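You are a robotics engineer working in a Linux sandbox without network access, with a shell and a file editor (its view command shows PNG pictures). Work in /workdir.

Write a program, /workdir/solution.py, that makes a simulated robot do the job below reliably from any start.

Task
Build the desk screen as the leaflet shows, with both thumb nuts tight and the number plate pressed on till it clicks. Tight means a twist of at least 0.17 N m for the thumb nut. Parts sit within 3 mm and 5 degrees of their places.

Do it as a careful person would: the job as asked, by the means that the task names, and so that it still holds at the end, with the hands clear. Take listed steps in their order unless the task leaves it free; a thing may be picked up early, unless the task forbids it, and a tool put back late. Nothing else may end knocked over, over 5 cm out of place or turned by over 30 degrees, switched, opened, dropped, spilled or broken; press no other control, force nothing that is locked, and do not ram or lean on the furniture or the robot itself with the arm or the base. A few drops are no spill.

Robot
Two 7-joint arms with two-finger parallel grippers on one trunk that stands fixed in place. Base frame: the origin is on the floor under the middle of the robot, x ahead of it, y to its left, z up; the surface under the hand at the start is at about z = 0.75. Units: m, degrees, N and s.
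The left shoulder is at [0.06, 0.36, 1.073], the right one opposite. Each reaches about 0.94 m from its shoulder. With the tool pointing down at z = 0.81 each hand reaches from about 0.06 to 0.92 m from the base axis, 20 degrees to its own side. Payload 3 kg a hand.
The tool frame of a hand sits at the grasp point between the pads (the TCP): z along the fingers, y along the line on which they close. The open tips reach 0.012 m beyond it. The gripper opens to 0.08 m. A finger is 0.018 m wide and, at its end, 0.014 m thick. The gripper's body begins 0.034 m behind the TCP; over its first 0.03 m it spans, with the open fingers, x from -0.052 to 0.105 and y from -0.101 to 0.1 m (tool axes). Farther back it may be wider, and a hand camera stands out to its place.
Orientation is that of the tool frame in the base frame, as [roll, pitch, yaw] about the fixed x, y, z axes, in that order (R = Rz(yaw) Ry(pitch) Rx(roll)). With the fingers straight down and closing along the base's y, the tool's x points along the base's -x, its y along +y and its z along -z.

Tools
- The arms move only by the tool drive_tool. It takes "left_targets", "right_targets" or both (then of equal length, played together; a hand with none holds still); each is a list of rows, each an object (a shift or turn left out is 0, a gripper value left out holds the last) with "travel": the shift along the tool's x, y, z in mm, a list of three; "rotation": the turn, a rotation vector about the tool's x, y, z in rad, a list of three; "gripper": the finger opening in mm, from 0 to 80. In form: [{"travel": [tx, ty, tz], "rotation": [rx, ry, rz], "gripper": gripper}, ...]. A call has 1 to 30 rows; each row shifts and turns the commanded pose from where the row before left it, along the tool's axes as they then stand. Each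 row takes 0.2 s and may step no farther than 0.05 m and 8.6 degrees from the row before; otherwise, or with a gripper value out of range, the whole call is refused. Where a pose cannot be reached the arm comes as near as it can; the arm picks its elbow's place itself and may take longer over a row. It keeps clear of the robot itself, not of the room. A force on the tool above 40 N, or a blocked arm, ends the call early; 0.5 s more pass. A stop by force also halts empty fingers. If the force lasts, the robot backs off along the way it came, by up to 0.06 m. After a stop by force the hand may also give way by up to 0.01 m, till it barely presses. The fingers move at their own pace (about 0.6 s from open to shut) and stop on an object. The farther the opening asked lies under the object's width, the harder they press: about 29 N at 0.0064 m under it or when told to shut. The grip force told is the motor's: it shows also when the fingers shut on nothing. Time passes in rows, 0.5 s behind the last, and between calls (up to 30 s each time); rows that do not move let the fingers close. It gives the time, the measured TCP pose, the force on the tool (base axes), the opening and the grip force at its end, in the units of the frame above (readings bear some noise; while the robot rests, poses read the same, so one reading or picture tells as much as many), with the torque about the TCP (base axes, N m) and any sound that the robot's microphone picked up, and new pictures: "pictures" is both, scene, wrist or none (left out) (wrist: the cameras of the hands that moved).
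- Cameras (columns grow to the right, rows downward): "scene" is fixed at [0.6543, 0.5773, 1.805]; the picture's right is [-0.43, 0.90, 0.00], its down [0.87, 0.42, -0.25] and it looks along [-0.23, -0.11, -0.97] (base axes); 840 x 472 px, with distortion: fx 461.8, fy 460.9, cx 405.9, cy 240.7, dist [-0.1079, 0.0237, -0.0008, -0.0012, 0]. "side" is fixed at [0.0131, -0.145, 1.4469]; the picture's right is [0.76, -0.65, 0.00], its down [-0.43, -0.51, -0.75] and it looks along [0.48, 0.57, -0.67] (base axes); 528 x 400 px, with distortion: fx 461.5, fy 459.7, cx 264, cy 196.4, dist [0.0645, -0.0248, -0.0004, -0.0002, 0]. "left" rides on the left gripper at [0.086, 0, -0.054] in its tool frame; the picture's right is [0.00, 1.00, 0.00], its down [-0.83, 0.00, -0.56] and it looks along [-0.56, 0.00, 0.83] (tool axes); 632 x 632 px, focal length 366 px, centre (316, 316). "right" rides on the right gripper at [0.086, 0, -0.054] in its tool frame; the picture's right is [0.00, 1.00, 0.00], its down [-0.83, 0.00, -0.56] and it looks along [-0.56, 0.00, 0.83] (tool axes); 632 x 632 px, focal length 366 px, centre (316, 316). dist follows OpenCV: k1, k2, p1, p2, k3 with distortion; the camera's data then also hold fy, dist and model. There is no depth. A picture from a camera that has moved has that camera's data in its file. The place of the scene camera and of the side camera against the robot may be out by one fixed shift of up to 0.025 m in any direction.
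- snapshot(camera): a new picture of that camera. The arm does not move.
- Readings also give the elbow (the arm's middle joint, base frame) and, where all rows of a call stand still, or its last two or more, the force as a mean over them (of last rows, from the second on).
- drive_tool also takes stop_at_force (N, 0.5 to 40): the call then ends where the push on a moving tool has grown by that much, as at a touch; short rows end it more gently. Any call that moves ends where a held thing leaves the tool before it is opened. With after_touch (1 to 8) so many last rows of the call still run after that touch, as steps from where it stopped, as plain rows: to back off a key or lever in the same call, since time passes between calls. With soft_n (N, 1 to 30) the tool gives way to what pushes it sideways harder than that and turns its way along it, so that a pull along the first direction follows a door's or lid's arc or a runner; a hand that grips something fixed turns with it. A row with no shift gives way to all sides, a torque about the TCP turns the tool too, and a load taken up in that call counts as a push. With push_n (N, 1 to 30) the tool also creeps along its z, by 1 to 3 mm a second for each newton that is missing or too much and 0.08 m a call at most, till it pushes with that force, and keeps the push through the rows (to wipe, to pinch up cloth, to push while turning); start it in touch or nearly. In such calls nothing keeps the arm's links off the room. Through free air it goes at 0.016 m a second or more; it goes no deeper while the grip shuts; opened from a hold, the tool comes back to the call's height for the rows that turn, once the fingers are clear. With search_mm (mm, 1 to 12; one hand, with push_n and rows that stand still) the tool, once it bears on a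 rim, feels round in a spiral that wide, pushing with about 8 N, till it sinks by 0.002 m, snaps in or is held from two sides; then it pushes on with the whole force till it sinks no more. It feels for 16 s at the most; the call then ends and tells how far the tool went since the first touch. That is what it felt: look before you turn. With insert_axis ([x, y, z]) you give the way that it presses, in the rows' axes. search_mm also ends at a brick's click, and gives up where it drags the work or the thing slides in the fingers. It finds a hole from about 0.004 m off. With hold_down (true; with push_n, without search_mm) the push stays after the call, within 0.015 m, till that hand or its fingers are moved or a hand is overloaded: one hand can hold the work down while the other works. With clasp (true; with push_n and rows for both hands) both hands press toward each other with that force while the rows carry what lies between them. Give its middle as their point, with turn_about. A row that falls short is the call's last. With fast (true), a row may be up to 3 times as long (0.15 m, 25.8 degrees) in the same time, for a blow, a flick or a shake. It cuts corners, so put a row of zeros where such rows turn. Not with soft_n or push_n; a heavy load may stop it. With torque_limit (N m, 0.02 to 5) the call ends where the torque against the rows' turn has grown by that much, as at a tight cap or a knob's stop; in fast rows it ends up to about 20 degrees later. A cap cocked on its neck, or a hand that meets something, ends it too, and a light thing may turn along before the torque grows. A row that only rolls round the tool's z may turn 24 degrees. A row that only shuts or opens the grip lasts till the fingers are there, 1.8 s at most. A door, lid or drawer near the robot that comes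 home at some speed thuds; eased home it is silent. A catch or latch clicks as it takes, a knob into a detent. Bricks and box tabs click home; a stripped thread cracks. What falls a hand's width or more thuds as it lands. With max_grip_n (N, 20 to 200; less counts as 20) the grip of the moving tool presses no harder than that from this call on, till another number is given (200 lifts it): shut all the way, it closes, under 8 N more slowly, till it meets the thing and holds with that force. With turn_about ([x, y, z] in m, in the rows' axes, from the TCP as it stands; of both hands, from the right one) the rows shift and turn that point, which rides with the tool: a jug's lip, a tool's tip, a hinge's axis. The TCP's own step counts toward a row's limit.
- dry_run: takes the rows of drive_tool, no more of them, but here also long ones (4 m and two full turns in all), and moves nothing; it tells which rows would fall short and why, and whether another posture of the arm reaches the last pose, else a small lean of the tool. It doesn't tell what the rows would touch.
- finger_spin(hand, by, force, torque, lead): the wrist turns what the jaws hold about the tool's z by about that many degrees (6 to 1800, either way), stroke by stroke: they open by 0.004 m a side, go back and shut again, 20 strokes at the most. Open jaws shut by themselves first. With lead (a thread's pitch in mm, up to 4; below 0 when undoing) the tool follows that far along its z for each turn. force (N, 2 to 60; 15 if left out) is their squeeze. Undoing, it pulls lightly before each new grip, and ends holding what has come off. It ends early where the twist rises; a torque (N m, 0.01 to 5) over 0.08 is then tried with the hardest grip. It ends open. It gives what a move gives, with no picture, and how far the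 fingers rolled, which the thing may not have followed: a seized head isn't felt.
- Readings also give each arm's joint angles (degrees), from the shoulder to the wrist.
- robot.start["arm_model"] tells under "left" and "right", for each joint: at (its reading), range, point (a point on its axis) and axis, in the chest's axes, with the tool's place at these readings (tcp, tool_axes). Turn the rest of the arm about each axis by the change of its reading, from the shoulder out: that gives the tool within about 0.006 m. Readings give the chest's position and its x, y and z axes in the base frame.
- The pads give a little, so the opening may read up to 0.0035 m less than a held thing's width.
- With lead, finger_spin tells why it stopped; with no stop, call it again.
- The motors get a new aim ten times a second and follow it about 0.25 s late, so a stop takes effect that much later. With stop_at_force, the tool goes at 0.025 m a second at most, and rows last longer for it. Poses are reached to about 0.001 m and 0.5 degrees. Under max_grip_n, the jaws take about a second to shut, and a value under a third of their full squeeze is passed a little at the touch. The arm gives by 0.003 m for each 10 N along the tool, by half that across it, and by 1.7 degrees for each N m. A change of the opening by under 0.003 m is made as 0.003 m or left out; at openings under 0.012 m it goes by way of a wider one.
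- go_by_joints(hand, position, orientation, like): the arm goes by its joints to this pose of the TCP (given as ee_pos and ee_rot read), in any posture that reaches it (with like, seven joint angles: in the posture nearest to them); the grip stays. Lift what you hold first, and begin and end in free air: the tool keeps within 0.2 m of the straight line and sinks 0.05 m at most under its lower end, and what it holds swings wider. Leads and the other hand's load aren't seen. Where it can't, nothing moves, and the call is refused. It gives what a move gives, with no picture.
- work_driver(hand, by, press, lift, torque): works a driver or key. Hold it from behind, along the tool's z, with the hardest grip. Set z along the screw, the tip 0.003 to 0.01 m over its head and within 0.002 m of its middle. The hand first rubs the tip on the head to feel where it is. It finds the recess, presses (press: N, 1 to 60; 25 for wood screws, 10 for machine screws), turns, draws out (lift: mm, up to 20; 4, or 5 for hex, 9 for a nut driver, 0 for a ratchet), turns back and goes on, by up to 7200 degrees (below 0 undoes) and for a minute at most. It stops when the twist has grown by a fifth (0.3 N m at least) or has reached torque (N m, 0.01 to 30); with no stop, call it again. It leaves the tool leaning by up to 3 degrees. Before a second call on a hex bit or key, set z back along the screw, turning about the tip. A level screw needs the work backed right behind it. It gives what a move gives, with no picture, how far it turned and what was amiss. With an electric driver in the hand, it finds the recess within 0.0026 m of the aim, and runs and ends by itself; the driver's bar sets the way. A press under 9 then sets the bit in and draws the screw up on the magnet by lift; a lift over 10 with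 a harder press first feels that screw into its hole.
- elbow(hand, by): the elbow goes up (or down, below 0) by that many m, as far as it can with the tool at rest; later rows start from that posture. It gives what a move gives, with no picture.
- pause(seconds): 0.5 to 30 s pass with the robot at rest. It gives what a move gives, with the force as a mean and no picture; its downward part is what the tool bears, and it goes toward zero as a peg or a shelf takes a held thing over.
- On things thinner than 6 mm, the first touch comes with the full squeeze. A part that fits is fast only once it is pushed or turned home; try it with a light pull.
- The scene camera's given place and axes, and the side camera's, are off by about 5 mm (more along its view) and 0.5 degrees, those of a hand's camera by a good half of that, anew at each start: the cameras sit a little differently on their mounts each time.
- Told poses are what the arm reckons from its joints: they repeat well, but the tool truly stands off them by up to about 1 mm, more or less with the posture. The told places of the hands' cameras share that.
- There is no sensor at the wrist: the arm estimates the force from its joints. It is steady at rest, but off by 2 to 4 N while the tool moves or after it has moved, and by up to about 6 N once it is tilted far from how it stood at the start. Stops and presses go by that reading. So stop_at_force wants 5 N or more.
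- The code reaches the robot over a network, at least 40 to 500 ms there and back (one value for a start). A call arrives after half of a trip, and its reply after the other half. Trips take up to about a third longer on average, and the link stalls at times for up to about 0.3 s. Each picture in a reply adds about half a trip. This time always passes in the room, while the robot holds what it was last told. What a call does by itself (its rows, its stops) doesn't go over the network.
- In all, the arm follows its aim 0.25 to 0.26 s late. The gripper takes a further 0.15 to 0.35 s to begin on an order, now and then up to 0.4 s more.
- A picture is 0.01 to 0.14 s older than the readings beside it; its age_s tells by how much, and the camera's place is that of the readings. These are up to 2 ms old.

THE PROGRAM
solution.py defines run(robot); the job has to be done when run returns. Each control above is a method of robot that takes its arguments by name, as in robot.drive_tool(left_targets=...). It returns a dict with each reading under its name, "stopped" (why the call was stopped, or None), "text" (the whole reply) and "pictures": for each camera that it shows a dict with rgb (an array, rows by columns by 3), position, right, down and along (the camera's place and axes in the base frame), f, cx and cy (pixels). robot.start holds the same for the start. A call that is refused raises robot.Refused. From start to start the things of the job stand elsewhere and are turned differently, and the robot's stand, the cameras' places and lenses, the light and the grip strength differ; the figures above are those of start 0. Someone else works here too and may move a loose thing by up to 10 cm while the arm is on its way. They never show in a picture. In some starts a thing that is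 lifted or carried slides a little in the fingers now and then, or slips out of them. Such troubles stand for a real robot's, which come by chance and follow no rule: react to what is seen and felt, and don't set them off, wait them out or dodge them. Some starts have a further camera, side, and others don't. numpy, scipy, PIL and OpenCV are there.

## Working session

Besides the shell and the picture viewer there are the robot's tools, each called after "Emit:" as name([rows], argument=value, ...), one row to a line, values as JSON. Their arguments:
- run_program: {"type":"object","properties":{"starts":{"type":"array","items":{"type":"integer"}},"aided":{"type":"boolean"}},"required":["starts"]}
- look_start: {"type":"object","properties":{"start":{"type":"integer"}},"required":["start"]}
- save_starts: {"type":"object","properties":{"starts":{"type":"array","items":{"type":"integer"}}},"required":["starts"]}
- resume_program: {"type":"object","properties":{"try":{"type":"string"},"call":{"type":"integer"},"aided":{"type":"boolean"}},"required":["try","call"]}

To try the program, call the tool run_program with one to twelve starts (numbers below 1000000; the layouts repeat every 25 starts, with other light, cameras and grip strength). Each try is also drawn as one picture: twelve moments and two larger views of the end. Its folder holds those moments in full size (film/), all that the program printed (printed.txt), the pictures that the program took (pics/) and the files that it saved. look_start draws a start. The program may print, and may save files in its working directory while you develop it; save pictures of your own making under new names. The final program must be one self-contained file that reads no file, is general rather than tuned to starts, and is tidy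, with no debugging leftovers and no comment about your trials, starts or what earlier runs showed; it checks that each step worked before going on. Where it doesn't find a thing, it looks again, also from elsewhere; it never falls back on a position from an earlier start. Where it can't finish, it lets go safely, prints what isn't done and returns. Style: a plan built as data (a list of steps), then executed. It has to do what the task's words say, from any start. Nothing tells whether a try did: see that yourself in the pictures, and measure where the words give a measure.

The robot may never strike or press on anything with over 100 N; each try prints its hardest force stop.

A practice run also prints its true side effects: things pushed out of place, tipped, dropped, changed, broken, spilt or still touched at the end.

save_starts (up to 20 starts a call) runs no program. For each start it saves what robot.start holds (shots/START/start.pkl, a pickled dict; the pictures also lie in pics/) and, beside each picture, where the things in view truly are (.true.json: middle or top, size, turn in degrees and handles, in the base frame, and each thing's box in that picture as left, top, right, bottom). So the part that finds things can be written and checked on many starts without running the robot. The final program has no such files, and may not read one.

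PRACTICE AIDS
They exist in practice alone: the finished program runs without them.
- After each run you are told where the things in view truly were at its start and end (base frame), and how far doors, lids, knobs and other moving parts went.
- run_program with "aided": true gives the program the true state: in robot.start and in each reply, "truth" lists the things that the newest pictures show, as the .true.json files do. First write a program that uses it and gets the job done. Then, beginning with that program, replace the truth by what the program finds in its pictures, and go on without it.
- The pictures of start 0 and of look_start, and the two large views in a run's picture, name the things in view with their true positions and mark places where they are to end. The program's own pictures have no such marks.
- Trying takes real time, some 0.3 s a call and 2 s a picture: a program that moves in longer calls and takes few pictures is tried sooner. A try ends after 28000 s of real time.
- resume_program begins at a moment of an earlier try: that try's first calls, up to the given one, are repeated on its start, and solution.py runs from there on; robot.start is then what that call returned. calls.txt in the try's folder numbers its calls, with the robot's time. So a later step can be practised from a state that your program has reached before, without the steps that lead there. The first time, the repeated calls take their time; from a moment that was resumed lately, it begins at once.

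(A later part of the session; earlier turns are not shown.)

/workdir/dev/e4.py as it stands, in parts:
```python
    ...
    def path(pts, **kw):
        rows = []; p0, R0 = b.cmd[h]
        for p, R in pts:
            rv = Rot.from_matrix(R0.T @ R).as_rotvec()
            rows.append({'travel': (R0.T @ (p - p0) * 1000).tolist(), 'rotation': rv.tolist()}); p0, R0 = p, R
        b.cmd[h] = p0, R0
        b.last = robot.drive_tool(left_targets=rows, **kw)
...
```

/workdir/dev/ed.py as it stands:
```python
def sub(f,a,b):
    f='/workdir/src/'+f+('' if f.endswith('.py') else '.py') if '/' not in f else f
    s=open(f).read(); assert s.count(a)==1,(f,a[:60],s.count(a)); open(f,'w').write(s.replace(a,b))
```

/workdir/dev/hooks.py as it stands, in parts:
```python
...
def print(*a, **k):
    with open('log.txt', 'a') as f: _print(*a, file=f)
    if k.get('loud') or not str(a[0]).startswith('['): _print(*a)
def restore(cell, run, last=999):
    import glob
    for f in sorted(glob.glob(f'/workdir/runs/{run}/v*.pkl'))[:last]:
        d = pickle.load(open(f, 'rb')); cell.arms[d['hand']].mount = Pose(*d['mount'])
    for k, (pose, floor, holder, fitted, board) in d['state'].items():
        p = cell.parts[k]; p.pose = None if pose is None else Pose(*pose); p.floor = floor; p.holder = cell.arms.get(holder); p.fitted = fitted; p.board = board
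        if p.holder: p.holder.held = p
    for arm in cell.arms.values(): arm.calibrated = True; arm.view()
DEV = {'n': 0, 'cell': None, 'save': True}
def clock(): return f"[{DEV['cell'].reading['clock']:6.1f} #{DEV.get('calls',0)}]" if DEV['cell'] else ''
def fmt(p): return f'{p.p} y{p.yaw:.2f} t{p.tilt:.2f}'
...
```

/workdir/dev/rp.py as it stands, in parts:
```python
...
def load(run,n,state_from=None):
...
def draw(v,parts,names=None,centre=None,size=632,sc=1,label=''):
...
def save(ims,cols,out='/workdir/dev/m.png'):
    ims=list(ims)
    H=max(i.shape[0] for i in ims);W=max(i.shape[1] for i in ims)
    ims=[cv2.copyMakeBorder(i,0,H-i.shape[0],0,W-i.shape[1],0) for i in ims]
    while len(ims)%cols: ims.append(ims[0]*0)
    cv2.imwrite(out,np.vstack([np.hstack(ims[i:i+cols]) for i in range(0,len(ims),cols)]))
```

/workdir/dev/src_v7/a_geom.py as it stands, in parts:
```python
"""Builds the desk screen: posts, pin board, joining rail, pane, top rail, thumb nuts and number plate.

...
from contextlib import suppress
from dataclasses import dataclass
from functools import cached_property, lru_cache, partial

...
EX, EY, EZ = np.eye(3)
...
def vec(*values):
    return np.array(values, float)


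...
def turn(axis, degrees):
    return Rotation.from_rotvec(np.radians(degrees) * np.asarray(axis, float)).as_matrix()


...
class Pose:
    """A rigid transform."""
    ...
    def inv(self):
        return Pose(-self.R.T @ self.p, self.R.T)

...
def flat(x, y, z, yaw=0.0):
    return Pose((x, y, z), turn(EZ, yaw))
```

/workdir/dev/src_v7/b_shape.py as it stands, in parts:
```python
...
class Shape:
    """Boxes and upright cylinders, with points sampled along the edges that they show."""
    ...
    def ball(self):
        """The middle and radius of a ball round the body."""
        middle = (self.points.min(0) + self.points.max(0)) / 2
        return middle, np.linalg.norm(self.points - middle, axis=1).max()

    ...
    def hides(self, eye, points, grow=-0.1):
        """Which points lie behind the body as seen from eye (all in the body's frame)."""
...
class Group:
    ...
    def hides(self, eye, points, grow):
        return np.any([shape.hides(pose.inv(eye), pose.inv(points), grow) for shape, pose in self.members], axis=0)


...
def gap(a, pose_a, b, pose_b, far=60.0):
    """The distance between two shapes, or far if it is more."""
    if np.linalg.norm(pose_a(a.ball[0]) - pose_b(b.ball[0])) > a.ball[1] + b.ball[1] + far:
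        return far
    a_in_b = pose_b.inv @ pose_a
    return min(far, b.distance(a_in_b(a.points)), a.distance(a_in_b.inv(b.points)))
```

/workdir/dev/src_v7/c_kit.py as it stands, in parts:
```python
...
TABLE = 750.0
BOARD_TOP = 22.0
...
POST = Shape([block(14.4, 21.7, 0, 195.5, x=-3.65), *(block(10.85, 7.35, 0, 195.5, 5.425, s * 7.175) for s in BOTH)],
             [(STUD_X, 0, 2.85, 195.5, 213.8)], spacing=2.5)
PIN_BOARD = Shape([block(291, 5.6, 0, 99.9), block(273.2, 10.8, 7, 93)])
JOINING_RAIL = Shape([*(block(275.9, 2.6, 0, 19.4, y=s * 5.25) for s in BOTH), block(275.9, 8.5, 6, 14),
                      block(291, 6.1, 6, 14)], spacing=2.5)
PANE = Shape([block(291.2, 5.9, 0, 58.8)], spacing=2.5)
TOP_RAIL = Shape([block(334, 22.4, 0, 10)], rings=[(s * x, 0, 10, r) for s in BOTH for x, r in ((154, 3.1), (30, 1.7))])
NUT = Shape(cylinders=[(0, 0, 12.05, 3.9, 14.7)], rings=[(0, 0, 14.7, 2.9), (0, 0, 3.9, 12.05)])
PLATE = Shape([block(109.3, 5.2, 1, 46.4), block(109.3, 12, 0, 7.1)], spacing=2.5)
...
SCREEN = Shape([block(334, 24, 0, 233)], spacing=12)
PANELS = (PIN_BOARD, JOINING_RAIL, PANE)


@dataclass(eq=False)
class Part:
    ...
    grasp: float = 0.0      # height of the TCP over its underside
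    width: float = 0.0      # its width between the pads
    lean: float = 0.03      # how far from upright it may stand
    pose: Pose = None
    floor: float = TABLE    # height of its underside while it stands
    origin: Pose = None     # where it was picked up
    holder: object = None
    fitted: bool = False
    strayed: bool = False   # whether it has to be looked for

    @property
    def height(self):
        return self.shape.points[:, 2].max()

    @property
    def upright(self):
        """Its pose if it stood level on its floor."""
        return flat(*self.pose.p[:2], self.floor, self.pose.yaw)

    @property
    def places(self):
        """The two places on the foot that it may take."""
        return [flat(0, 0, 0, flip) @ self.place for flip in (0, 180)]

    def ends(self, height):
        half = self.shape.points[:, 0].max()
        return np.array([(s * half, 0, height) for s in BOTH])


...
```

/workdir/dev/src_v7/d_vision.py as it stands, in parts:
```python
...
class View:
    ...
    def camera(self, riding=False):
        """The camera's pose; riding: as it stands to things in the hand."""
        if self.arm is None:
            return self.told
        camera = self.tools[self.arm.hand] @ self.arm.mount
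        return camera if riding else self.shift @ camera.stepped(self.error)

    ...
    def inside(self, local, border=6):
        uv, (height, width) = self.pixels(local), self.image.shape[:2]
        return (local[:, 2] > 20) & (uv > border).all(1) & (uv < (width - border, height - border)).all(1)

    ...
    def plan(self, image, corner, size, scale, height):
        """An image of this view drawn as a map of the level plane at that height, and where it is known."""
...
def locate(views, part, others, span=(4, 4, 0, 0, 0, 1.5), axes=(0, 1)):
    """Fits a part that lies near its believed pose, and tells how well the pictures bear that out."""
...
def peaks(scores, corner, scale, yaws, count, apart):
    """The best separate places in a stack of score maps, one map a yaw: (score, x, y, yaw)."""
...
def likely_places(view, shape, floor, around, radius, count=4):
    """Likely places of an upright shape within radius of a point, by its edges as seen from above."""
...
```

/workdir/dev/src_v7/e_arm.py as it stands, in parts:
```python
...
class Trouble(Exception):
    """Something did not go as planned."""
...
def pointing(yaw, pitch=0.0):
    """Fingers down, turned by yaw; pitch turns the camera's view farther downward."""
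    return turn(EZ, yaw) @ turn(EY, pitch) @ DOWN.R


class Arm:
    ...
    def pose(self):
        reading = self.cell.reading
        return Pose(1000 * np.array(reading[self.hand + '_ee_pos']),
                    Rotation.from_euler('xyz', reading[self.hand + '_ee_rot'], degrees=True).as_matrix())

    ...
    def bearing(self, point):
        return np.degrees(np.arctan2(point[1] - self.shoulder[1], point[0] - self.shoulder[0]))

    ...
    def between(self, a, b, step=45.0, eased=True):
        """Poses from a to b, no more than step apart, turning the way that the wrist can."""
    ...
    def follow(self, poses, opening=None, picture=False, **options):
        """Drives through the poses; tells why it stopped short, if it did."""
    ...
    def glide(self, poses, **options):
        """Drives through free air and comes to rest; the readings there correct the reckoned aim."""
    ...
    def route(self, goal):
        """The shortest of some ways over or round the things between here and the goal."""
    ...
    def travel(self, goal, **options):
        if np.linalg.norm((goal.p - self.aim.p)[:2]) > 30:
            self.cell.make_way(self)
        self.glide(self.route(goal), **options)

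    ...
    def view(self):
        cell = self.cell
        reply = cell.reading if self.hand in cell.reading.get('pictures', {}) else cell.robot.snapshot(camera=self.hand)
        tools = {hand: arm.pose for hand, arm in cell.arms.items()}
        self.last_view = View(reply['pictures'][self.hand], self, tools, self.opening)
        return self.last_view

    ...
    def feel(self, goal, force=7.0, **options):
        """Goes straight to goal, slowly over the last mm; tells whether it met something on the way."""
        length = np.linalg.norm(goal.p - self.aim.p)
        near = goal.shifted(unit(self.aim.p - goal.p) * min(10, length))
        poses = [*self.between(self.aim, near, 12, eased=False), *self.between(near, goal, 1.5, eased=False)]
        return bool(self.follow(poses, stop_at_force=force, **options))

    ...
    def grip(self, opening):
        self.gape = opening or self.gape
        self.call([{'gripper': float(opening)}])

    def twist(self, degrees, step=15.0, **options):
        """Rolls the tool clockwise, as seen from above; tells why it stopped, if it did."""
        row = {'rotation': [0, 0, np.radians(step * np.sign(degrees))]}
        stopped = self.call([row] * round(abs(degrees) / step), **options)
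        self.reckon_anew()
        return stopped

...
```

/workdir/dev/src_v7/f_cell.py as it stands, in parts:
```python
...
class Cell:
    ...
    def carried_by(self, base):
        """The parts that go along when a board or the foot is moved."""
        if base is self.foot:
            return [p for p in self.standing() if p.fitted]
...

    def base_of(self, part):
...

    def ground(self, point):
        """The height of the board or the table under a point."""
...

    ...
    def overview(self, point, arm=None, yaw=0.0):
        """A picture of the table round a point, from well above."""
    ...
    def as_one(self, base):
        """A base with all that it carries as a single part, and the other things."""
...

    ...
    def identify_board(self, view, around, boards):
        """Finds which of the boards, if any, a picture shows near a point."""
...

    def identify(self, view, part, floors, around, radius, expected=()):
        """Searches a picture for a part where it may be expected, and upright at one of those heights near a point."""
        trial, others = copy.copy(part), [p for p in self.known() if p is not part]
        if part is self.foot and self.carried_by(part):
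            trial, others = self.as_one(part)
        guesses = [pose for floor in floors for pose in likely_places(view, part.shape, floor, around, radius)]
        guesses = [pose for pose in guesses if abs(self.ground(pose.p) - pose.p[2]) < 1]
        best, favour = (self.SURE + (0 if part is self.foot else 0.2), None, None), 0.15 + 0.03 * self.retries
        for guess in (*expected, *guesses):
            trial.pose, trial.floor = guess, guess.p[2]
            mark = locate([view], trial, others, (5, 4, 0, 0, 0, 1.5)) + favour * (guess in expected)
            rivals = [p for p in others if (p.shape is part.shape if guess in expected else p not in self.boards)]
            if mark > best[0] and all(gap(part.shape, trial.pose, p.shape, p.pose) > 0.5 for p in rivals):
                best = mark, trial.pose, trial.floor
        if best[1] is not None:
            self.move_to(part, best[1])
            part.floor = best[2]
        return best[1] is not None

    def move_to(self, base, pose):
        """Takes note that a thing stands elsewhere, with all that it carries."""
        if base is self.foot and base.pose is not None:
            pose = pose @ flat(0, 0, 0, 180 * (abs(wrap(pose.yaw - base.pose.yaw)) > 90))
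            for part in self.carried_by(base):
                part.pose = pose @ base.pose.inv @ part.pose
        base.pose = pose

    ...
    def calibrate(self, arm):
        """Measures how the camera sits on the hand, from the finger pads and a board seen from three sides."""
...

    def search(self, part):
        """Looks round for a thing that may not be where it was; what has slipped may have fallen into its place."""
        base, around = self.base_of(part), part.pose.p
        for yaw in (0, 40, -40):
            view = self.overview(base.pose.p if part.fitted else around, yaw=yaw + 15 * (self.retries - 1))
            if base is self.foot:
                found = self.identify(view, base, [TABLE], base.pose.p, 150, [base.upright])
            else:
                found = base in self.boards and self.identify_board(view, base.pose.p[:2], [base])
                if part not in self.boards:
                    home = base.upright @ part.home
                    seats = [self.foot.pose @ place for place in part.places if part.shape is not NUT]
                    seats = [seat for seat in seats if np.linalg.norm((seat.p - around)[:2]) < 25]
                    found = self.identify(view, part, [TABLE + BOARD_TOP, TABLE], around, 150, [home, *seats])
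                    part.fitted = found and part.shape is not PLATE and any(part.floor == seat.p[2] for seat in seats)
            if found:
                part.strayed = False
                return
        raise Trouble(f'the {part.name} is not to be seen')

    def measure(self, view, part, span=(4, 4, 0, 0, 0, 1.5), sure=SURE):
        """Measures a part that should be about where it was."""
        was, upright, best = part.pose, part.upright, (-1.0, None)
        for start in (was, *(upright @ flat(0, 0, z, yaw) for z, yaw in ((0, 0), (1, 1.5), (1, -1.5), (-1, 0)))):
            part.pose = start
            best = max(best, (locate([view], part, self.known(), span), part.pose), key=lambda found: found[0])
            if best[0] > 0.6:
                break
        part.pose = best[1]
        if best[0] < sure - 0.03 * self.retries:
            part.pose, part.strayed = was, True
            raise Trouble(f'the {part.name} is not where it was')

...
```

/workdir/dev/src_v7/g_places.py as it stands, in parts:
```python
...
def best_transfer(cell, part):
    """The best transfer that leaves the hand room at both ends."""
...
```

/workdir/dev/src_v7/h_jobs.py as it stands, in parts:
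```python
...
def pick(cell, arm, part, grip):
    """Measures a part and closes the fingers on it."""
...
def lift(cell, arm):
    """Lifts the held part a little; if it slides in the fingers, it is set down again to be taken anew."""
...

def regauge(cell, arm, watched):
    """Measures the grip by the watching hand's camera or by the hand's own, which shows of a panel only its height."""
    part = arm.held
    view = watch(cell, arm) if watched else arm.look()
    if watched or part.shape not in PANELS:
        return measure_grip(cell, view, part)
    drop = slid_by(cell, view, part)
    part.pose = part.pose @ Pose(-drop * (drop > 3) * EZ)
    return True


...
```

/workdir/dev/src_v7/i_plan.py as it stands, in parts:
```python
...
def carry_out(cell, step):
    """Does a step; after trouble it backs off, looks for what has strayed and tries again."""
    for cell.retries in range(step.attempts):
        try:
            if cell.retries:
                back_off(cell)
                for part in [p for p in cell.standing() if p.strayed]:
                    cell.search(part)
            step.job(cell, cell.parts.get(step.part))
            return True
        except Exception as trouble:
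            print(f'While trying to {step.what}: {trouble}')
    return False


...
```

```bash
cd /workdir && python3 - <<'E'
import pickle
d=pickle.load(open('shots/0/start.pkl','rb'))
m=d['arm_model']
for h in ('left','right'): print(m[h]['range'])
import sys; sys.path.insert(0,'dev')
from ed import sub
sub('b_shape',"""    def edges(self, eye):
        \"\"\"Edge points and their""","""    @cached_property
    def on_side(self):
        \"\"\"The boxes rolled a quarter turn about x, with the origin again under their middle.\"\"\"
        _, half, top = self.boxes[:, :, 1].max(0)
        return Shape([(x, top / 2 - z[::-1], y + half) for x, y, z in self.boxes], spacing=self.spacing)

    def edges(self, eye):
        \"\"\"Edge points and their""")
sub('d_vision',"""    yaws = [0.0] if shape is NUT else np.arange(-90, 270 if shape is POST else 90, min(6.0, 200 / reach * scale))
""","""    period = {NUT: 1, POST: 360, PLATE.on_side: 360}.get(shape, 180)
    yaws = np.arange(-90, period - 90, min(6.0, 200 / reach * scale))
""")
E
cd dev; cat > t9.py <<'E'
from rp import *
import time
ims=[]
for R,ns,name,true in (('/workdir/runs/040_start220',(38,39,40,45,46),'joining rail',(487,647)),('/workdir/runs/029_start104',(36,37,38),'joining rail',(531,655)),('/workdir/runs/030_start10',(17,),'number plate',(503,-176))):
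  for n in ns:
    v,parts=load(R,n,ns[0]); part=parts[name]; others=[p for p in parts.values() if p.pose is not None and p is not part]
    around=part.pose.p
    for shape in (part.shape, part.shape.on_side):
        t=copy.copy(part); t.shape=shape; out=[]; best=(0,None)
        for g in likely_places(v,shape,772,around,150,8):
            t.pose,t.floor=g,772
            q=locate([v],t,others,(5,4,0,0,0,1.5)); out.append(f'{q:.2f}@{t.pose.p[0]-true[0]:.0f},{t.pose.p[1]-true[1]:.0f},{t.pose.yaw:.0f}')
            if q>best[0]: best=q,t.pose
        print(n,' '.join(out))
    if n==ns[0]:
        t.pose=best[1]; ims.append(draw(v,{'a':t},None,t.pose.p,300 if 'rail' in name else 150,2 if 'rail' in name else 4,''))
save(ims,3)
E
python3 t9.py
```

```text
[[-164.0, 164.0], [-99.0, 99.0], [-164.0, 164.0], [6.0, 174.0], [-164.0, 164.0], [-33.0, 179.0], [-209.0, 119.0]]
[[-164.0, 164.0], [-99.0, 99.0], [-164.0, 164.0], [6.0, 174.0], [-164.0, 164.0], [-33.0, 179.0], [-209.0, 119.0]]
38 0.38@-9,112,-0 0.59@-9,67,0 0.52@-23,112,-0 0.56@11,112,-0 0.48@-2,57,-2 0.44@-4,69,-8 0.24@-5,107,3 0.48@-20,68,0
38 0.55@-10,72,-0 0.31@-24,95,1 0.40@12,-0,-1 0.14@-18,0,-1 0.34@12,132,-0 0.41@-21,132,-0 0.93@-1,-0,-1 0.37@-28,81,7
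39 0.34@-5,110,-0 0.55@-4,53,1 0.35@-20,110,0 0.39@13,110,0 0.45@-1,81,14 0.55@22,77,-0 0.34@23,60,6 0.49@-23,80,-0
39 0.27@17,97,-0 0.48@-19,1,-0 0.29@19,1,0 0.45@-24,97,-0 0.22@13,129,-2 0.61@-25,72,-0 0.85@-1,1,-0 0.49@27,72,0
40 0.71@-10,115,-0 0.64@-8,68,0 0.45@-2,70,-4 0.18@11,115,0 0.40@-27,115,-0 0.38@-38,152,1 0.46@0,56,1 0.48@-27,67,-1
40 0.22@-24,135,-1 0.51@-11,120,1 0.25@9,115,-0 0.26@5,-0,-0 0.22@11,134,-1 0.25@-1,111,4 0.16@-24,80,-0 0.92@-2,-0,-0
45 0.40@-8,114,0 0.24@-17,67,-0 0.36@-3,71,-7 0.38@-22,114,0 0.62@13,114,-1 0.34@-7,105,5 0.57@17,67,-1 0.44@14,64,-5
45 0.18@-21,134,0 0.12@14,-1,-0 0.19@-23,81,1 0.18@10,134,-1 0.91@-2,-0,-0 0.59@12,114,-0 0.48@-9,119,2 0.39@-14,-0,-0
46 0.58@-4,115,-0 0.39@-1,68,-7 0.45@19,69,0 0.54@-19,69,0 0.47@-21,113,-0 0.65@13,113,-0 0.52@3,59,1 0.45@-4,105,5
46 0.41@-21,134,-0 0.55@-8,-1,-0 0.14@14,-1,-0 0.16@18,111,4 0.21@14,134,0 0.24@-22,76,5 0.39@-5,70,9 0.32@-6,117,-2
36 0.39@-5,114,-2 0.58@-7,66,-3 0.44@-1,72,-10 0.68@31,70,-2 0.59@-16,115,-2 0.34@-20,76,-2 0.51@-2,53,-2 0.33@16,114,-1
36 0.14@-19,4,-2 0.80@-2,4,-2 0.28@18,134,-2 0.16@10,3,-2 0.25@30,134,-2 0.31@35,2,-2 0.48@-8,74,-2 0.19@-15,135,-2
37 0.50@4,112,-2 0.47@2,58,-2 0.38@18,112,-2 0.47@-15,112,-2 0.45@1,86,11 0.42@-19,83,-3 0.27@3,73,9 0.47@34,78,-2
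37 0.78@-2,3,-2 0.16@-16,5,-2 0.14@-13,100,-2 0.16@11,4,-2 0.29@12,133,-2 0.14@15,99,-2 0.48@40,2,-2 0.36@35,133,-2
38 0.58@-6,117,-2 0.65@-6,70,-2 0.53@9,117,-2 0.39@-18,118,-2 0.57@35,69,-2 0.38@1,71,-8 0.41@-22,71,-2 0.48@-3,59,-2
38 0.89@-2,2,-2 0.13@13,135,-2 0.15@34,135,-2 0.20@-18,3,-2 0.32@-20,136,-2 0.25@33,1,-2 0.04@8,2,-2 0.56@-7,118,-2
17 0.66@-30,-54,-3 0.58@-6,18,1 0.42@-23,56,-0 0.69@-23,18,0 0.22@-10,-56,0 0.51@19,18,-1 0.33@15,-56,0 0.35@55,-56,-0
17 0.91@0,-5,0 0.49@-29,-5,0 0.43@-28,42,0 0.32@-2,43,1 0.53@-28,-78,179 0.27@13,-5,0 0.45@-60,1,-91 0.27@23,43,1
```

View /workdir/dev/m.png

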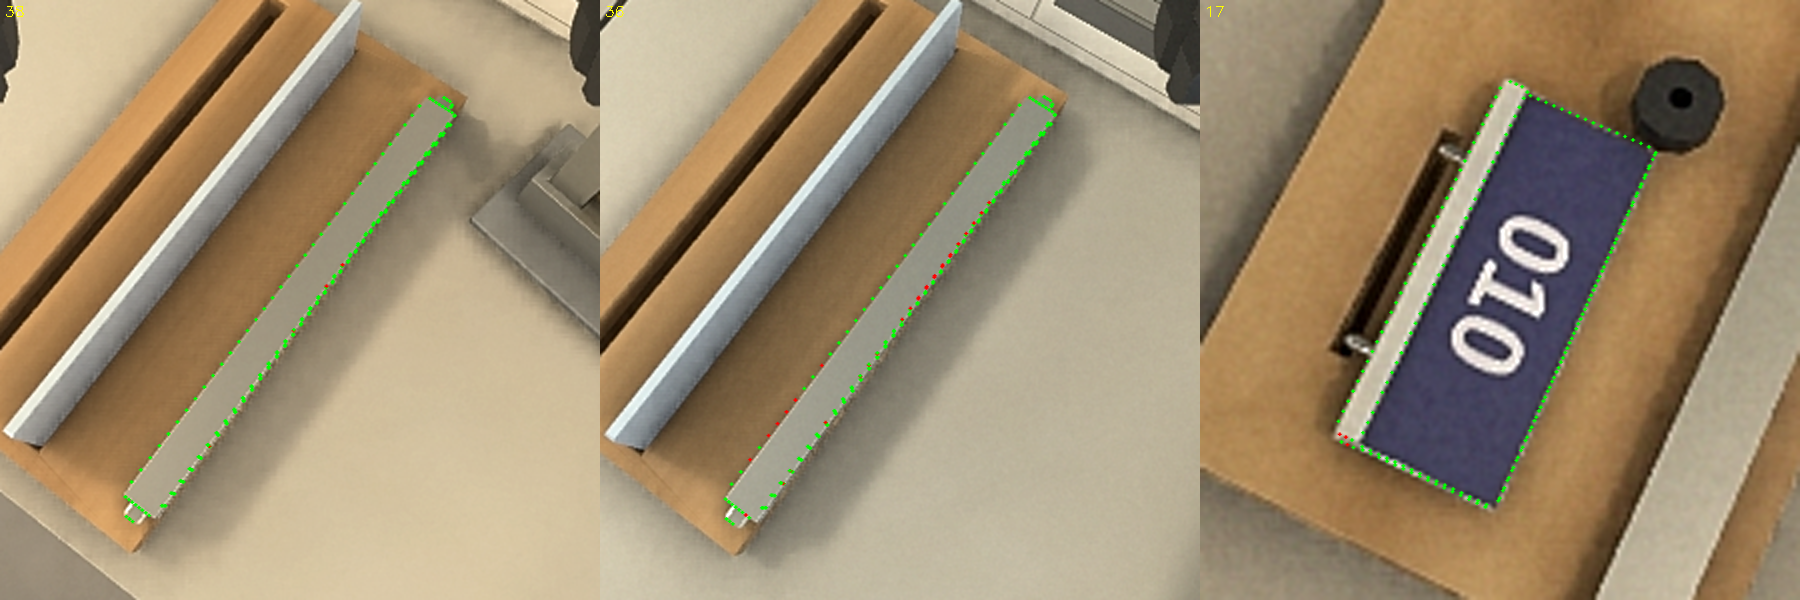

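```bash
cd /workdir/dev && cat > t11.py <<'E'
from rp import *
import re,os,time
def lp(view, shape, floor, around, radius, count=8):
    reach = shape.ball[1]
    scale = 2.0 if reach > 100 else 1.0
    level = (np.abs(shape.tangents[:, 2]) < 0.1) & (shape.points[:, 2] > 3)
    level &= ~shape.hides(vec(0, 0, 1e5), shape.points + 0.3 * EZ)
    points, tangents = shape.points[level], shape.tangents[level]
    weights = tangents[:, :2] ** 2 / (tangents[:, :2] ** 2).sum(0)
    half, wide = int(reach / scale) + 2, int(radius / scale)
    corner = around[:2] - scale * (half + wide)
    period = {NUT: 1, POST: 360, PLATE.on_side: 360}.get(shape, 180)
    yaws = np.arange(-90, period - 90, min(6.0, 120 / reach * scale))
    scores = np.zeros((2, len(yaws), 2 * wide + 1, 2 * wide + 1), np.float32)
    heights = np.rint(points[:, 2] / 4)
    for height in np.unique(heights):
        at = heights == height
        image, known = view.plan(view.image, corner, [2 * (half + wide) + 1] * 2, scale, floor + points[at, 2].mean())
        image = cv2.GaussianBlur(image, (0, 0), 0.7)
        doubled = ((cv2.Sobel(image, -1, 1, 0) + 1j * cv2.Sobel(image, -1, 0, 1)) ** 2).mean(2) / 64
        doubled *= cv2.erode(known.astype(np.uint8), np.ones((5, 5))) / (np.abs(doubled) + (4 * view.grain) ** 2)
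        field = cv2.GaussianBlur(np.dstack([doubled.real, doubled.imag]).astype(np.float32), (0, 0), 0.8)
        for (k, yaw), axis in itertools.product(enumerate(yaws), (0, 1)):
            spot = np.rint(points[at] @ turn(EZ, yaw).T / scale).astype(int) + half
            angle = 2 * (np.arctan2(tangents[at, 1], tangents[at, 0]) + np.radians(yaw))
            template = np.zeros((2 * half + 1, 2 * half + 1, 2), np.float32)
            np.add.at(template, (spot[:, 1], spot[:, 0]), -np.c_[np.cos(angle), np.sin(angle)] * weights[at, axis, None])
            scores[axis, k] += cv2.matchTemplate(field, template, cv2.TM_CCORR)
    f=lambda s:[flat(x, y, floor, yaw) for _, x, y, yaw in peaks(s, corner + scale * half, scale, yaws, count, 12)]
    return f(scores.sum(0)), f(scores.min(0)), f(np.maximum(scores,0).prod(0))
cases=[]
for R,ns,name,true in (('/workdir/runs/040_start220',(38,39,40,45,46),'joining rail',(486,647)),('/workdir/runs/029_start104',(36,37,38),'joining rail',(529,658)),('/workdir/runs/030_start10',(17,),'number plate',(503,-181))):
    for n in ns: cases.append((R,n,name,True,vec(*true),772))
import collections; cnt=collections.Counter()
for f in sorted(glob.glob('/workdir/runs/0[234][089]*/log.txt')):
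    R=os.path.dirname(f); prev=set()
    L=open(f).read().split('\n'); ov={int(m) for l in L for m in re.findall(r'weigh \w+ \w+ (\d+) q0\.[789]',l)}
    for l in L:
        m=re.search(r'locate ([a-z ]+?)  \[(\d+)\] q(0\.\d+) moved \[.*?\] \[(.*?)\] y',l)
        if not m: continue
        name,n,q,p=m[1],int(m[2]),float(m[3]),np.array(m[4].split(),float)
        if name in prev or q<(0.6 if name=='foot' else 0.74) or not (n in ov or name=='foot' and n<7): continue
        prev.add(name); cases.append((R,n,name,False,p[:2],750 if name=='foot' else p[2]))
    for n in sorted(ov)[:2]:
        try: v,parts=load(R,n,7)
        except Exception: continue
        for name in ('joining rail','top rail','number plate'):
            p=parts[name].pose
            if p is not None and v.inside(v.camera().inv(p(parts[name].ends(0))),90).all() and cnt[name]<12: cnt[name]+=1; cases.append((R,n,name,False,p.p[:2],772))
res=collections.defaultdict(list)
for R,n,name,side,true,floor in cases:
    v,parts=load(R,n); shape=parts[name].shape.on_side if side else parts[name].shape
    around=true+(23,-31)
    rank=lambda gs:next((i for i,g in enumerate(gs) if np.linalg.norm(g.p[:2]-true)<5.5),9)
    res[name.replace('first ','').replace('second ','')+' side'*side].append([rank(g) for g in (likely_places(v,shape,floor,around,150,8),*lp(v,shape,floor,around,150))])
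for k,r in res.items():
    print(k)
    for c in np.array(r).T: print('   ',''.join(map(str,c)))
E
time timeout 570 python3 t11.py
```

```text
joining rail side
    10029000
    00009000
    99999999
    50439913
number plate side
    0
    0
    0
    0
foot
    0000000000000000000000000000000000000000000000000000000
    0000000000000000000000000000000000000000000000000000000
    0000000000000000000000000000000000000000000000000000000
    0000000000000000000000000000000000000000000000000000000
top rail
    00000000000000
    00000000000000
    00000000000000
    00000000000000
thumb nut
    001001
    001001
    001001
    001001
number plate
    0000000000000
    0000109000000
    0999109000909
    0999109000100
joining rail
    9212119050149
    9939929992991
    9359999999999
    9939939992999
pin board
    39
    09
    99
    09
frosted pane
    1
    0
    2
    0
post
    02
    01
    04
    01
real	5m23.480s
user	6m10.207s
sys	0m2.771s
```

```bash
cd /workdir && python3 - <<'E'
import sys; sys.path.insert(0,'dev')
from ed import sub
sub('d_vision',"min(6.0, 200 / reach * scale))","min(6.0, 110 / reach * scale))")
sub('d_vision',"radius, count=4)","radius, count=8)")
E
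cd dev; python3 - <<'E'
s=open('t11.py').read()
a=s.index('def lp'); b=s.index('cases=[]'); c=s.index('res=collections')
s=s[:a]+s[b:c]+'''
res=collections.defaultdict(list)
for R,n,name,side,true,floor in cases:
    if name=='foot' or 'post' in name or 'nut' in name or name=='pin board': continue
    v,parts=load(R,n,max(n,7) if not side else {'220':38,'104':36,'t10':17}[R[-3:]]); part=parts[name]
    others=[p for p in parts.values() if p.pose is not None and p is not part]
    around=true+(23,-31); good=bad=0; t0=time.time()
    for shape in (part.shape,part.shape.on_side):
        t=copy.copy(part); t.shape=shape
        for g in likely_places(v,shape,floor,around,150,8):
            t.pose,t.floor=g,floor
            q=locate([v],t,others,(4+0.1*shape.ball[1],4,0,0,0,1.5))
            if np.linalg.norm(t.pose.p[:2]-true)<5.5 and (shape is not part.shape)==side: good=max(good,q)
            elif all(gap(shape,t.pose,p.shape,p.pose)>0.5 for p in others if p.board or p.name=='foot'): bad=max(bad,q)
    res[name+' side'*side].append(f'{good*100:.0f}/{bad*100:.0f}')
print(time.time()-t0)
for k,r in res.items(): print(k,*r)
'''
open('t12.py','w').write(s)
E
time timeout 570 python3 t12.py
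```

```text
1.7603724002838135
joining rail side 93/56 81/51 93/70 90/66 88/53 79/51 74/50 90/62
number plate side 91/59
top rail 98/51 98/55 96/45 98/66 95/52 97/52 97/48 96/46 92/69 84/45 96/58 96/50 84/47 92/54
number plate 84/77 88/67 86/57 88/51 82/60 80/63 66/46 77/57 97/51 82/54 85/68 89/56 86/68
joining rail 0/66 90/51 84/49 91/71 79/49 87/53 91/49 44/54 42/57 33/53 91/54 53/55 71/49
frosted pane 0/69
real	3m21.432s
user	4m17.299s
sys	0m1.889s
```

```bash
cd /workdir && python3 - <<'E'
import sys; sys.path.insert(0,'dev')
from ed import sub
sub('a_geom',"from dataclasses import dataclass\n","from dataclasses import dataclass, replace\n")
sub('c_kit',"PANELS = (PIN_BOARD, JOINING_RAIL, PANE)\n","PANELS = (PIN_BOARD, JOINING_RAIL, PANE)\nROLLABLE = (JOINING_RAIL, PANE, TOP_RAIL, PLATE)\n")
sub('c_kit',"""    strayed: bool = False   # whether it has to be looked for
""","""    strayed: bool = False   # whether it has to be looked for
    toppled: bool = False

    @cached_property
    def rolled(self):
        \"\"\"The same part lying on its side; of that one, the upright part again.\"\"\"
        lying = replace(self, shape=self.shape.on_side, grasp=13.5, width=round(self.height), toppled=True)
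        lying.rolled = self
        return lying
""")
s=open('src/f_cell.py').read()
a=s.index('    def identify(self'); b=s.index('    def move_to')
s=s[:a]+'''    def identify(self, view, part, floors, around, radius, expected=()):
        """Searches a picture for a part where it is expected, and upright or toppled on those floors near a point."""
        guesses = [(part, pose) for pose in expected]
        for form, floor in itertools.product([part, part.rolled] if part.shape in ROLLABLE else [part], floors):
            places = likely_places(view, form.shape, floor, around, radius)
            guesses += [(form, pose) for pose in places if abs(self.ground(pose.p) - floor) < 1]
        best, found = self.SURE + (0 if part is self.foot else 0.25), None
        for form, guess in guesses:
            trial, others = copy.copy(form), [p for p in self.known() if p.name != part.name]
            if part is self.foot and self.carried_by(part):
                trial, others = self.as_one(part)
            trial.pose, trial.floor = guess, guess.p[2]
            along, favour = (5, 0.2 + 0.03 * self.retries) if guess in expected else (4 + part.shape.ball[1] / 10, 0)
            mark = locate([view], trial, others, (along, 4, 0, 0, 0, 1.5)) + favour
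            rivals = [p for p in others if (p.shape is part.shape if guess in expected else p not in self.boards)]
            if mark > best and all(gap(form.shape, trial.pose, p.shape, p.pose) > 0.5 for p in rivals):
                best, found = mark, (form, trial)
        if found:
            form, trial = found
            self.move_to(form, trial.pose)
            self.parts[part.name], form.floor, form.strayed = form, trial.floor, False
        return bool(found)

'''+s[b:]
a=s.index('    def search(self'); b=s.index('    def measure(')
s=s[:a]+'''    def search(self, part):
        """Looks round for a thing that may not be where it was; what has slipped may have fallen into its place."""
        base, around, part = self.base_of(part), part.pose.p, part.rolled if part.toppled else part
        for yaw in (0, 40, -40):
            view = self.overview(base.pose.p if part.fitted else around, yaw=yaw + 15 * (self.retries - 1))
            if base is self.foot:
                found = self.identify(view, base, [TABLE], base.pose.p, 150, [base.upright])
            else:
                found = base in self.boards and self.identify_board(view, base.pose.p[:2], [base])
                if part not in self.boards:
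                    home = base.upright @ part.home
                    seats = [self.foot.pose @ place for place in part.places if part.shape is not NUT]
                    seats = [seat for seat in seats if np.linalg.norm((seat.p - around)[:2]) < 25]
                    found = self.identify(view, part, [TABLE + BOARD_TOP, TABLE], around, 150, [home, *seats])
                    part.fitted = found and part.shape is not PLATE and any(part.floor == seat.p[2] for seat in seats)
            if found:
                part.strayed = False
                return
        raise Trouble(f'the {part.name} is not to be seen')

'''+s[b:]
open('src/f_cell.py','w').write(s)
sub('h_jobs',"""def regauge(cell""",'''def stand_up(cell, lying):
    """Picks up a part that has toppled; the other hand takes it by one end and rolls it upright between the fingers."""
    part = lying.rolled
    if not lying.holder:
        if part.shape is not PLATE and lying.pose.inv(part.pose.p)[1] < 0:
            lying.pose = lying.pose @ flat(0, 0, 0, 180)    # its underside faces the spot where it came down
        transfer = best_transfer(cell, lying)
        cell.calibrate(transfer.arm)
        pick(cell, transfer.arm, lying, transfer.grip)
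        lift(cell, transfer.arm)
    arm, helper = lying.holder, lying.holder.other
    meeting = vec(470, 150 * arm.side, TABLE + 430)
    arm.travel(Pose(meeting, pointing(helper.bearing(meeting) + 180, -50)))
    middle = arm.pose @ Pose(lying.pose((0, 0, lying.height / 2)), turn(EY, 90) @ turn(EZ, 180))
    along = max(lying.ends(0)[1, 0] - 24, 47)
    end, off = middle @ Pose(-along * EZ), middle @ Pose(-(along + 65) * EZ)
    helper.glide(helper.route(off), opening=lying.width + 16)
    try:
        if helper.feel(end, 10):
            raise Trouble(f'the {helper.hand} hand met the {part.name}')
        helper.grip(0)
        if abs(helper.opening - lying.width) > 4:
            raise Trouble(f'the {helper.hand} hand has no hold on the {part.name}')
        arm.grip(lying.width + 20)
        helper.twist(-90 * np.sign(lying.pose.R[0, 0]), 6)
        part.pose = lying.pose @ Pose((lying.grasp - part.grasp) * EZ)
        arm.glide([arm.aim @ lying.pose @ Pose((lying.height - part.height) / 2 * EZ) @ part.pose.inv])
        cell.parts[part.name], arm.held, part.holder, lying.holder, part.origin = part, part, arm, None, lying.origin
    finally:
        arm.grip(0)
        helper.grip(lying.width + 16)
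        helper.follow([helper.aim @ Pose(-back * EZ) for back in (3, 10, 25, 45, 60, 65)])
    helper.glide(helper.between(helper.aim, off))


def regauge(cell''')
sub('i_plan',"""                    cell.search(part)
""","""                    cell.search(part)
                for part in [p for p in cell.known() if p.toppled]:
                    stand_up(cell, part)
""")
sub('i_plan','it backs off, looks for what has strayed and tries again.','it backs off, finds what has strayed, rights what has toppled and tries again.')
E
awk 'length>120' src/*.py
python3 - <<'E'
s=open('/workdir/dev/hooks.py').read()
s=s.replace("    for arm in cell.arms.values(): arm.calibrated = True; arm.view()\n","    for arm in cell.arms.values(): arm.calibrated = True; arm.view()\n    cell.middle = (cell.boards[0].pose.p + cell.boards[1].pose.p) / 2\n")
s+='''
_su = stand_up
def stand_up(cell, lying):
    try: _su(cell, lying); print('stood up', lying.name)
    except Trouble: raise
    except Exception: print('EXCEPTION', traceback.format_exc()); raise
'''
open('/workdir/dev/hooks.py','w').write(s)
E
dev/res.sh 040_start220 38 6 7; cat dev/fake.py | head -70
```

```text
1996 solution.py
"""offline kinematic run of the whole plan on synthetic layouts: fake.py seed..."""
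import sys,pickle,json,time,glob,os
for f in sorted(glob.glob('/workdir/src/*.py')): exec(open(f).read())
np.set_printoptions(precision=0,suppress=True,linewidth=200)
def truth(s):
    T={}
    for f in glob.glob(f'/workdir/shots/{s}/pics/*.true.json'):
        for o in json.load(open(f))['things']: T[o['name']]=o
    c=lambda n:np.array(T[n]['centre'][:2])*1000
    K=new_kit(); n=[n for n in ('pin board','joining rail','frosted pane') if n in T][0]
    return [flat(*c('fittings board'),TABLE,T['top rail']['yaw']),flat(*c(n),TABLE,T[n]['yaw'])@flat(*-K[n].home.p[:2],0),flat(*c('screen foot'),TABLE,T['screen foot']['yaw'])]
L=[truth(s) for s in range(25)]
def layout(seed):
    if seed<25: return seed,L[seed]
    r=np.random.default_rng(seed); i=int(r.integers(25)); side=L[i][1].p[1]>600
    same=[k for k in range(25) if k!=9 and (L[k][1].p[1]>600)==side] if i!=9 else [9]
    while True:
        ps=[L[r.choice(same)][k].nudged(vec(*r.normal(0,12,2),0,0,0,r.normal(0,4))) for k in range(3)]
        ps[2]=flat(*ps[2].p,r.uniform(-180,180) if r.random()<0.6 else ps[2].yaw)
        if all(gap(FOOT,ps[2],s,p)>10 for s,p in zip((FITTINGS_BOARD,PANEL_STAND),ps)): return i,ps
class Fake:
    class Refused(Exception): pass
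    def __init__(s,i):
        s.start=pickle.load(open(f'/workdir/shots/{i}/start.pkl','rb')); s.r=dict(s.start)
        s.pose={h:Pose(1000*np.array(s.r[h+'_ee_pos']),Rotation.from_euler('xyz',s.r[h+'_ee_rot'],degrees=True).as_matrix()) for h in HANDS}
        s.low={}; s.rows=0
    def worst(s,k,v):
        if v<s.low.get(k,(1e9,))[0]: s.low[k]=(v,s.step)
    def reply(s,**k):
        for h,p in s.pose.items():
            s.r[h+'_ee_pos']=p.p/1000; s.r[h+'_ee_rot']=Rotation.from_matrix(p.R).as_euler('xyz',degrees=True)
            a=s.cell.arms[h]; w=a.wrist(p); s.r[h+'_elbow']=(w+393*unit(a.limb(p)[17]-w))/1000
        return {**s.r,'stopped':None,**k}
    def drive_tool(s,**k):
        h=[h for h in HANDS if h+'_targets' in k][0]; a=s.cell.arms[h]; rows=k[h+'_targets']
        for n,row in enumerate(rows):
            st=np.r_[row.get('travel',[0,0,0]),np.degrees(row.get('rotation',[0,0,0]))]
            if np.linalg.norm(st[:3])>50 or (np.linalg.norm(st[3:])>8.6 and np.abs(st[:5]).max()>0): raise s.Refused(f'row {st}')
            s.pose[h]=s.pose[h].stepped(st); s.rows+=1
            if 'gripper' in row:
                near=min(s.cell.known(),key=lambda p:1e9 if not p.width else 0 if p.holder is a else np.linalg.norm(p.pose((0,0,p.grasp))-s.pose[h].p))
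                s.r[h+'_grip_width']=(row['gripper'] or near.width)/1000
            if 'push_n' not in k and 'torque_limit' not in k: s.worst('ease',a.ease(s.pose[h]))
            if n%3==0 and np.linalg.norm(st[:2])>4 and not (a.held and a.held.shape is FOOT): s.worst('room',a.room(s.pose[h],1000*s.r[h+'_grip_width']))
            if k.get('stop_at_force')==5 and s.pose[h].p[2]<TABLE+218+16+6: return s.reply(stopped='force')
        if k.get('push_n')==4: s.pose[h]=s.pose[h].raised(-0.7)
        if 'torque_limit' in k: return s.reply(stopped='torque')
        return s.reply(heard='click' if k.get('push_n',0)>20 else None)
    def go_by_joints(s,**k): NOTES.append('sq'+s.step); return s.reply()
    def snapshot(s,camera): return s.reply()
    def finger_spin(s,**k): return s.reply(stopped='twist')
def slide(*a,**k): pass
def refine(*a,**k): pass
def support(*a,**k): return 0.9
def locate(*a,**k): return 0.9
def _v(self):
    v=self.last_view=copy.copy(V0); v.arm,v.tools,v.opening=self,{h:a.pose for h,a in self.cell.arms.items()},self.opening
    return v
Arm.view=_v
def _search(self,part): self.overview(part.pose.p); part.strayed=False
Cell.search=_search
_lo=Cell.lookout
def lookout(self,arm,part,spots):
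    r=_lo(self,arm,part,spots)
    if r is None: NOTES.append('unwatched '+part.name)
    return r
Cell.lookout=lookout
_va=Cell.vantage
def vantage(self,arm,yaws,part,spots):
    r=_va(self,arm,yaws,part,spots); self.robot.worst('sight',100*self.in_sight(arm,r,part,spots)); return r
```

Emit:
resume_program(try="040_start220", call=104, aided=true)

```text
start 220: the program ran to its end; ended at 541 s after 51 calls; force stops 0; side effects: none; picture: runs/041_start220/film.png
truly, at the start (base frame, m): screen foot middle [0.601, 0.411, 0.769], turned -106.0 degrees; grooved post middle [0.617, 0.135, 0.862], turned -94.0 degrees; grooved post middle [0.697, 0.129, 0.862], turned -4.0 degrees; pin board middle [0.486, 0.768, 0.804], turned 0.0 degrees; joining rail middle [0.486, 0.663, 0.782], turned 0.0 degrees; frosted pane middle [0.486, 0.713, 0.787], turned 0.0 degrees; top rail middle [0.58, 0.037, 0.777], turned -4.0 degrees; thumb nut middle [0.563, 0.086, 0.779], turned -94.0 degrees; thumb nut middle [0.653, 0.079, 0.78], turned -94.0 degrees; number plate middle [0.502, 0.143, 0.792], turned -4.0 degrees; fittings board middle [0.584, 0.092, 0.761], turned -94.0 degrees; panel stand middle [0.486, 0.718, 0.761], turned -90.0 degrees; light switch rocker middle [0.935, 0.1, 1.193], turned to 7.0 degrees (shut -7.0, open 7.0)
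truly, at the end (base frame, m): screen foot middle [0.601, 0.411, 0.769], turned -100.0 degrees; grooved post middle [0.575, 0.263, 0.869], turned 80.0 degrees; grooved post middle [0.627, 0.559, 0.869], turned -100.0 degrees; pin board middle [0.601, 0.412, 0.838], turned 80.0 degrees; joining rail middle [0.601, 0.411, 0.893], turned 80.0 degrees; frosted pane middle [0.486, 0.713, 0.787], turned 0.0 degrees; top rail middle [0.58, 0.037, 0.777], turned -4.0 degrees; thumb nut middle [0.563, 0.086, 0.779], turned -94.0 degrees; thumb nut middle [0.653, 0.079, 0.78], turned -94.0 degrees; number plate middle [0.502, 0.143, 0.792], turned -4.0 degrees; light switch rocker middle [0.935, 0.1, 1.193], turned to 7.0 degrees (shut -7.0, open 7.0); screen leaflet middle [0.825, 0.68, 0.883], turned -90.0 degrees; fittings board middle [0.584, 0.092, 0.761], turned -94.0 degrees; panel stand middle [0.486, 0.718, 0.761], turned -90.0 degrees
truly, parts that move: light switch rocker turns from -7 (shut) to 7 (open) degrees: 7 at the start, 7 to 7 on the way, 7 at the end
While trying to slide the joining rail onto the pin board: the joining rail is not where it was
stood up joining rail
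done
```

```bash
cd /workdir && grep -v -E "locate (first|second|foot)|q0\.[0-6]|settle|truth (groo|thumb|top|numb|screen|pin|fros|light|fitt|panel)" runs/041_start220/log.txt | sed -e 's/; the commanded.*got//' | cut -c1-200 | tail -36; cd dev; cat > t9.py <<'E'
import cv2,glob,numpy as np
fs=sorted(glob.glob('/workdir/runs/041_start220/film/*')); print(fs)
E
python3 t9.py
```

```text
[ 423.9 #14] locate joining rail HELD [9] q0.88 moved [ 0.    0.04  4.38 -0.   -1.   -0.13] [-0.17  0.03 13.43] y-179.87 t179.00
[ 423.9 #14] slid_by joining rail -0.9
[ 425.5 #15] truth joining rail [485. 647. 823.] 0.0 90
[ 432.2 #16] truth joining rail [ 483.  503. 1173.] -37.0 90
[ 437.9 #17] truth joining rail [ 467.  146. 1173.] -129.0 90
[ 451.6 #20] feel False miss [ 0.08  0.15 -0.22  0.08 -0.23  0.15] F [-2.8 -1.6  0.9] T [0.03, -0.14, 0.03] q [ 37 -19  13 125   8  33  -6]
[ 452.9 #21] grip 0 20.0 42.1 [-3.  -1.6  1.2]
[ 454.2 #22] grip 39 39.1 0.1 [0.4 1.1 0.8]
[ 457.9 #23] twist (np.float64(90.0), 6) {} None -38.7 [ 21 -21  27 125  18  34  77]
[ 460.4 #25] grip 0 12.4 41.8 [-0.5 -0.4  0.5]
[ 461.8 #26] grip 35 35.0 0.0 [-2.9 -0.3 -0.1]
stood up joining rail
[ 470.4 #28] TRANSFER joining rail left 45 place [  0.    0.  132.5] grip [ 0.06  0.   15.31] 0
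[ 487.3 #31] truth joining rail [ 515.  269. 1169.] 4.0 18
[ 494.0 #32] truth joining rail [ 542.  336. 1028.] 80.0 0
[ 495.2 #33] truth joining rail [ 542.  336. 1025.] 80.0 0
[ 499.9 #34] truth joining rail [ 592.  618. 1025.] 80.0 0
[ 504.0 #35] truth joining rail [600. 409. 999.] 80.0 0
[ 516.1 #38] locate joining rail HELD [12] q0.76 moved [-2.83  0.   -1.91 -0.    0.22 -0.  ] [ 2.96  0.   17.2 ] y-180.00 t179.78
[ 516.1 #38] locate joining rail HELD [12] q0.73 moved [-2.69  0.    3.91  0.    0.43  0.  ] [ 2.88  0.   17.38] y180.00 t179.57
[ 518.9 #39] truth joining rail [601. 411. 975.] 80.0 0
[ 519.7 #40] locate joining rail HELD [13] q0.80 moved [-0.05  0.   -0.07  0.    0.06 -0.  ] [ 3.02  0.   17.27] y-180.00 t179.72
[ 519.7 #40] locate joining rail HELD [13] q0.72 moved [ 0.19  0.    5.58  0.    0.28 -0.  ] [ 2.86  0.   17.61] y-180.00 t179.50
[ 522.3 #41] truth joining rail [601. 412. 966.] 80.0 0
[ 530.9 #45] truth joining rail [601. 411. 957.] 80.0 0
[ 530.9 #45] feel False miss [ 0.   -0.09  0.13 -0.28  0.05  0.18] F [0.4 0.9 1.4] T [0.2, 0.04, -0.02] q [-110  -35  100  124   42   58   46]
[ 531.8 #46] locate joining rail HELD [14] q0.85 moved [-0.84  0.   -0.35  0.    0.09 -0.  ] [ 3.9  0.  17.6] y-180.00 t179.63
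[ 531.8 #46] locate joining rail HELD [14] q0.85 moved [-0.57  0.    5.51  0.    0.15 -0.  ] [ 3.65  0.   17.75] y-180.00 t179.57
[ 536.8 #47] TEXT stopped in row 12 (left hand): the force on the tool changed by as much as was asked ('l', array([601.5, 414.4, 901.1]), array([-1.2,  2. , -0.8]))
[ 536.8 #47] truth joining rail [601. 411. 893.] 80.0 0
[ 536.8 #47] feel True miss [ 0.1   0.11  5.63 -0.08  0.01  0.08] F [-1.2  2.  -0.8] T [0.03, -0.12, 0.28] q [-117  -39  110  125   48   52   42]
[ 536.8 #47] LOWERED joining rail [-0.77 -0.09  1.3  -0.    0.17  0.08] [-1.2  2.  -0.8]
[ 538.2 #48] grip 27 27.400000000000002 0.1 [-1.1  1.8 -1. ]
[ 540.8 #50] height joining rail 0.86 0.0
[ 540.8 #50] STEP slide the joining rail onto the pin board True 1
done
['/workdir/runs/041_start220/film/00_0s.png', '/workdir/runs/041_start220/film/01_31s.png', '/workdir/runs/041_start220/film/02_54s.png', '/workdir/runs/041_start220/film/03_81s.png', '/workdir/runs/041_start220/film/04_117s.png', '/workdir/runs/041_start220/film/05_152s.png', '/workdir/runs/041_start220/film/06_183s.png', '/workdir/runs/041_start220/film/07_237s.png', '/workdir/runs/041_start220/film/08_299s.png', '/workdir/runs/041_start220/film/09_378s.png', '/workdir/runs/041_start220/film/10_447s.png', '/workdir/runs/041_start220/film/11_541s.png']
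```

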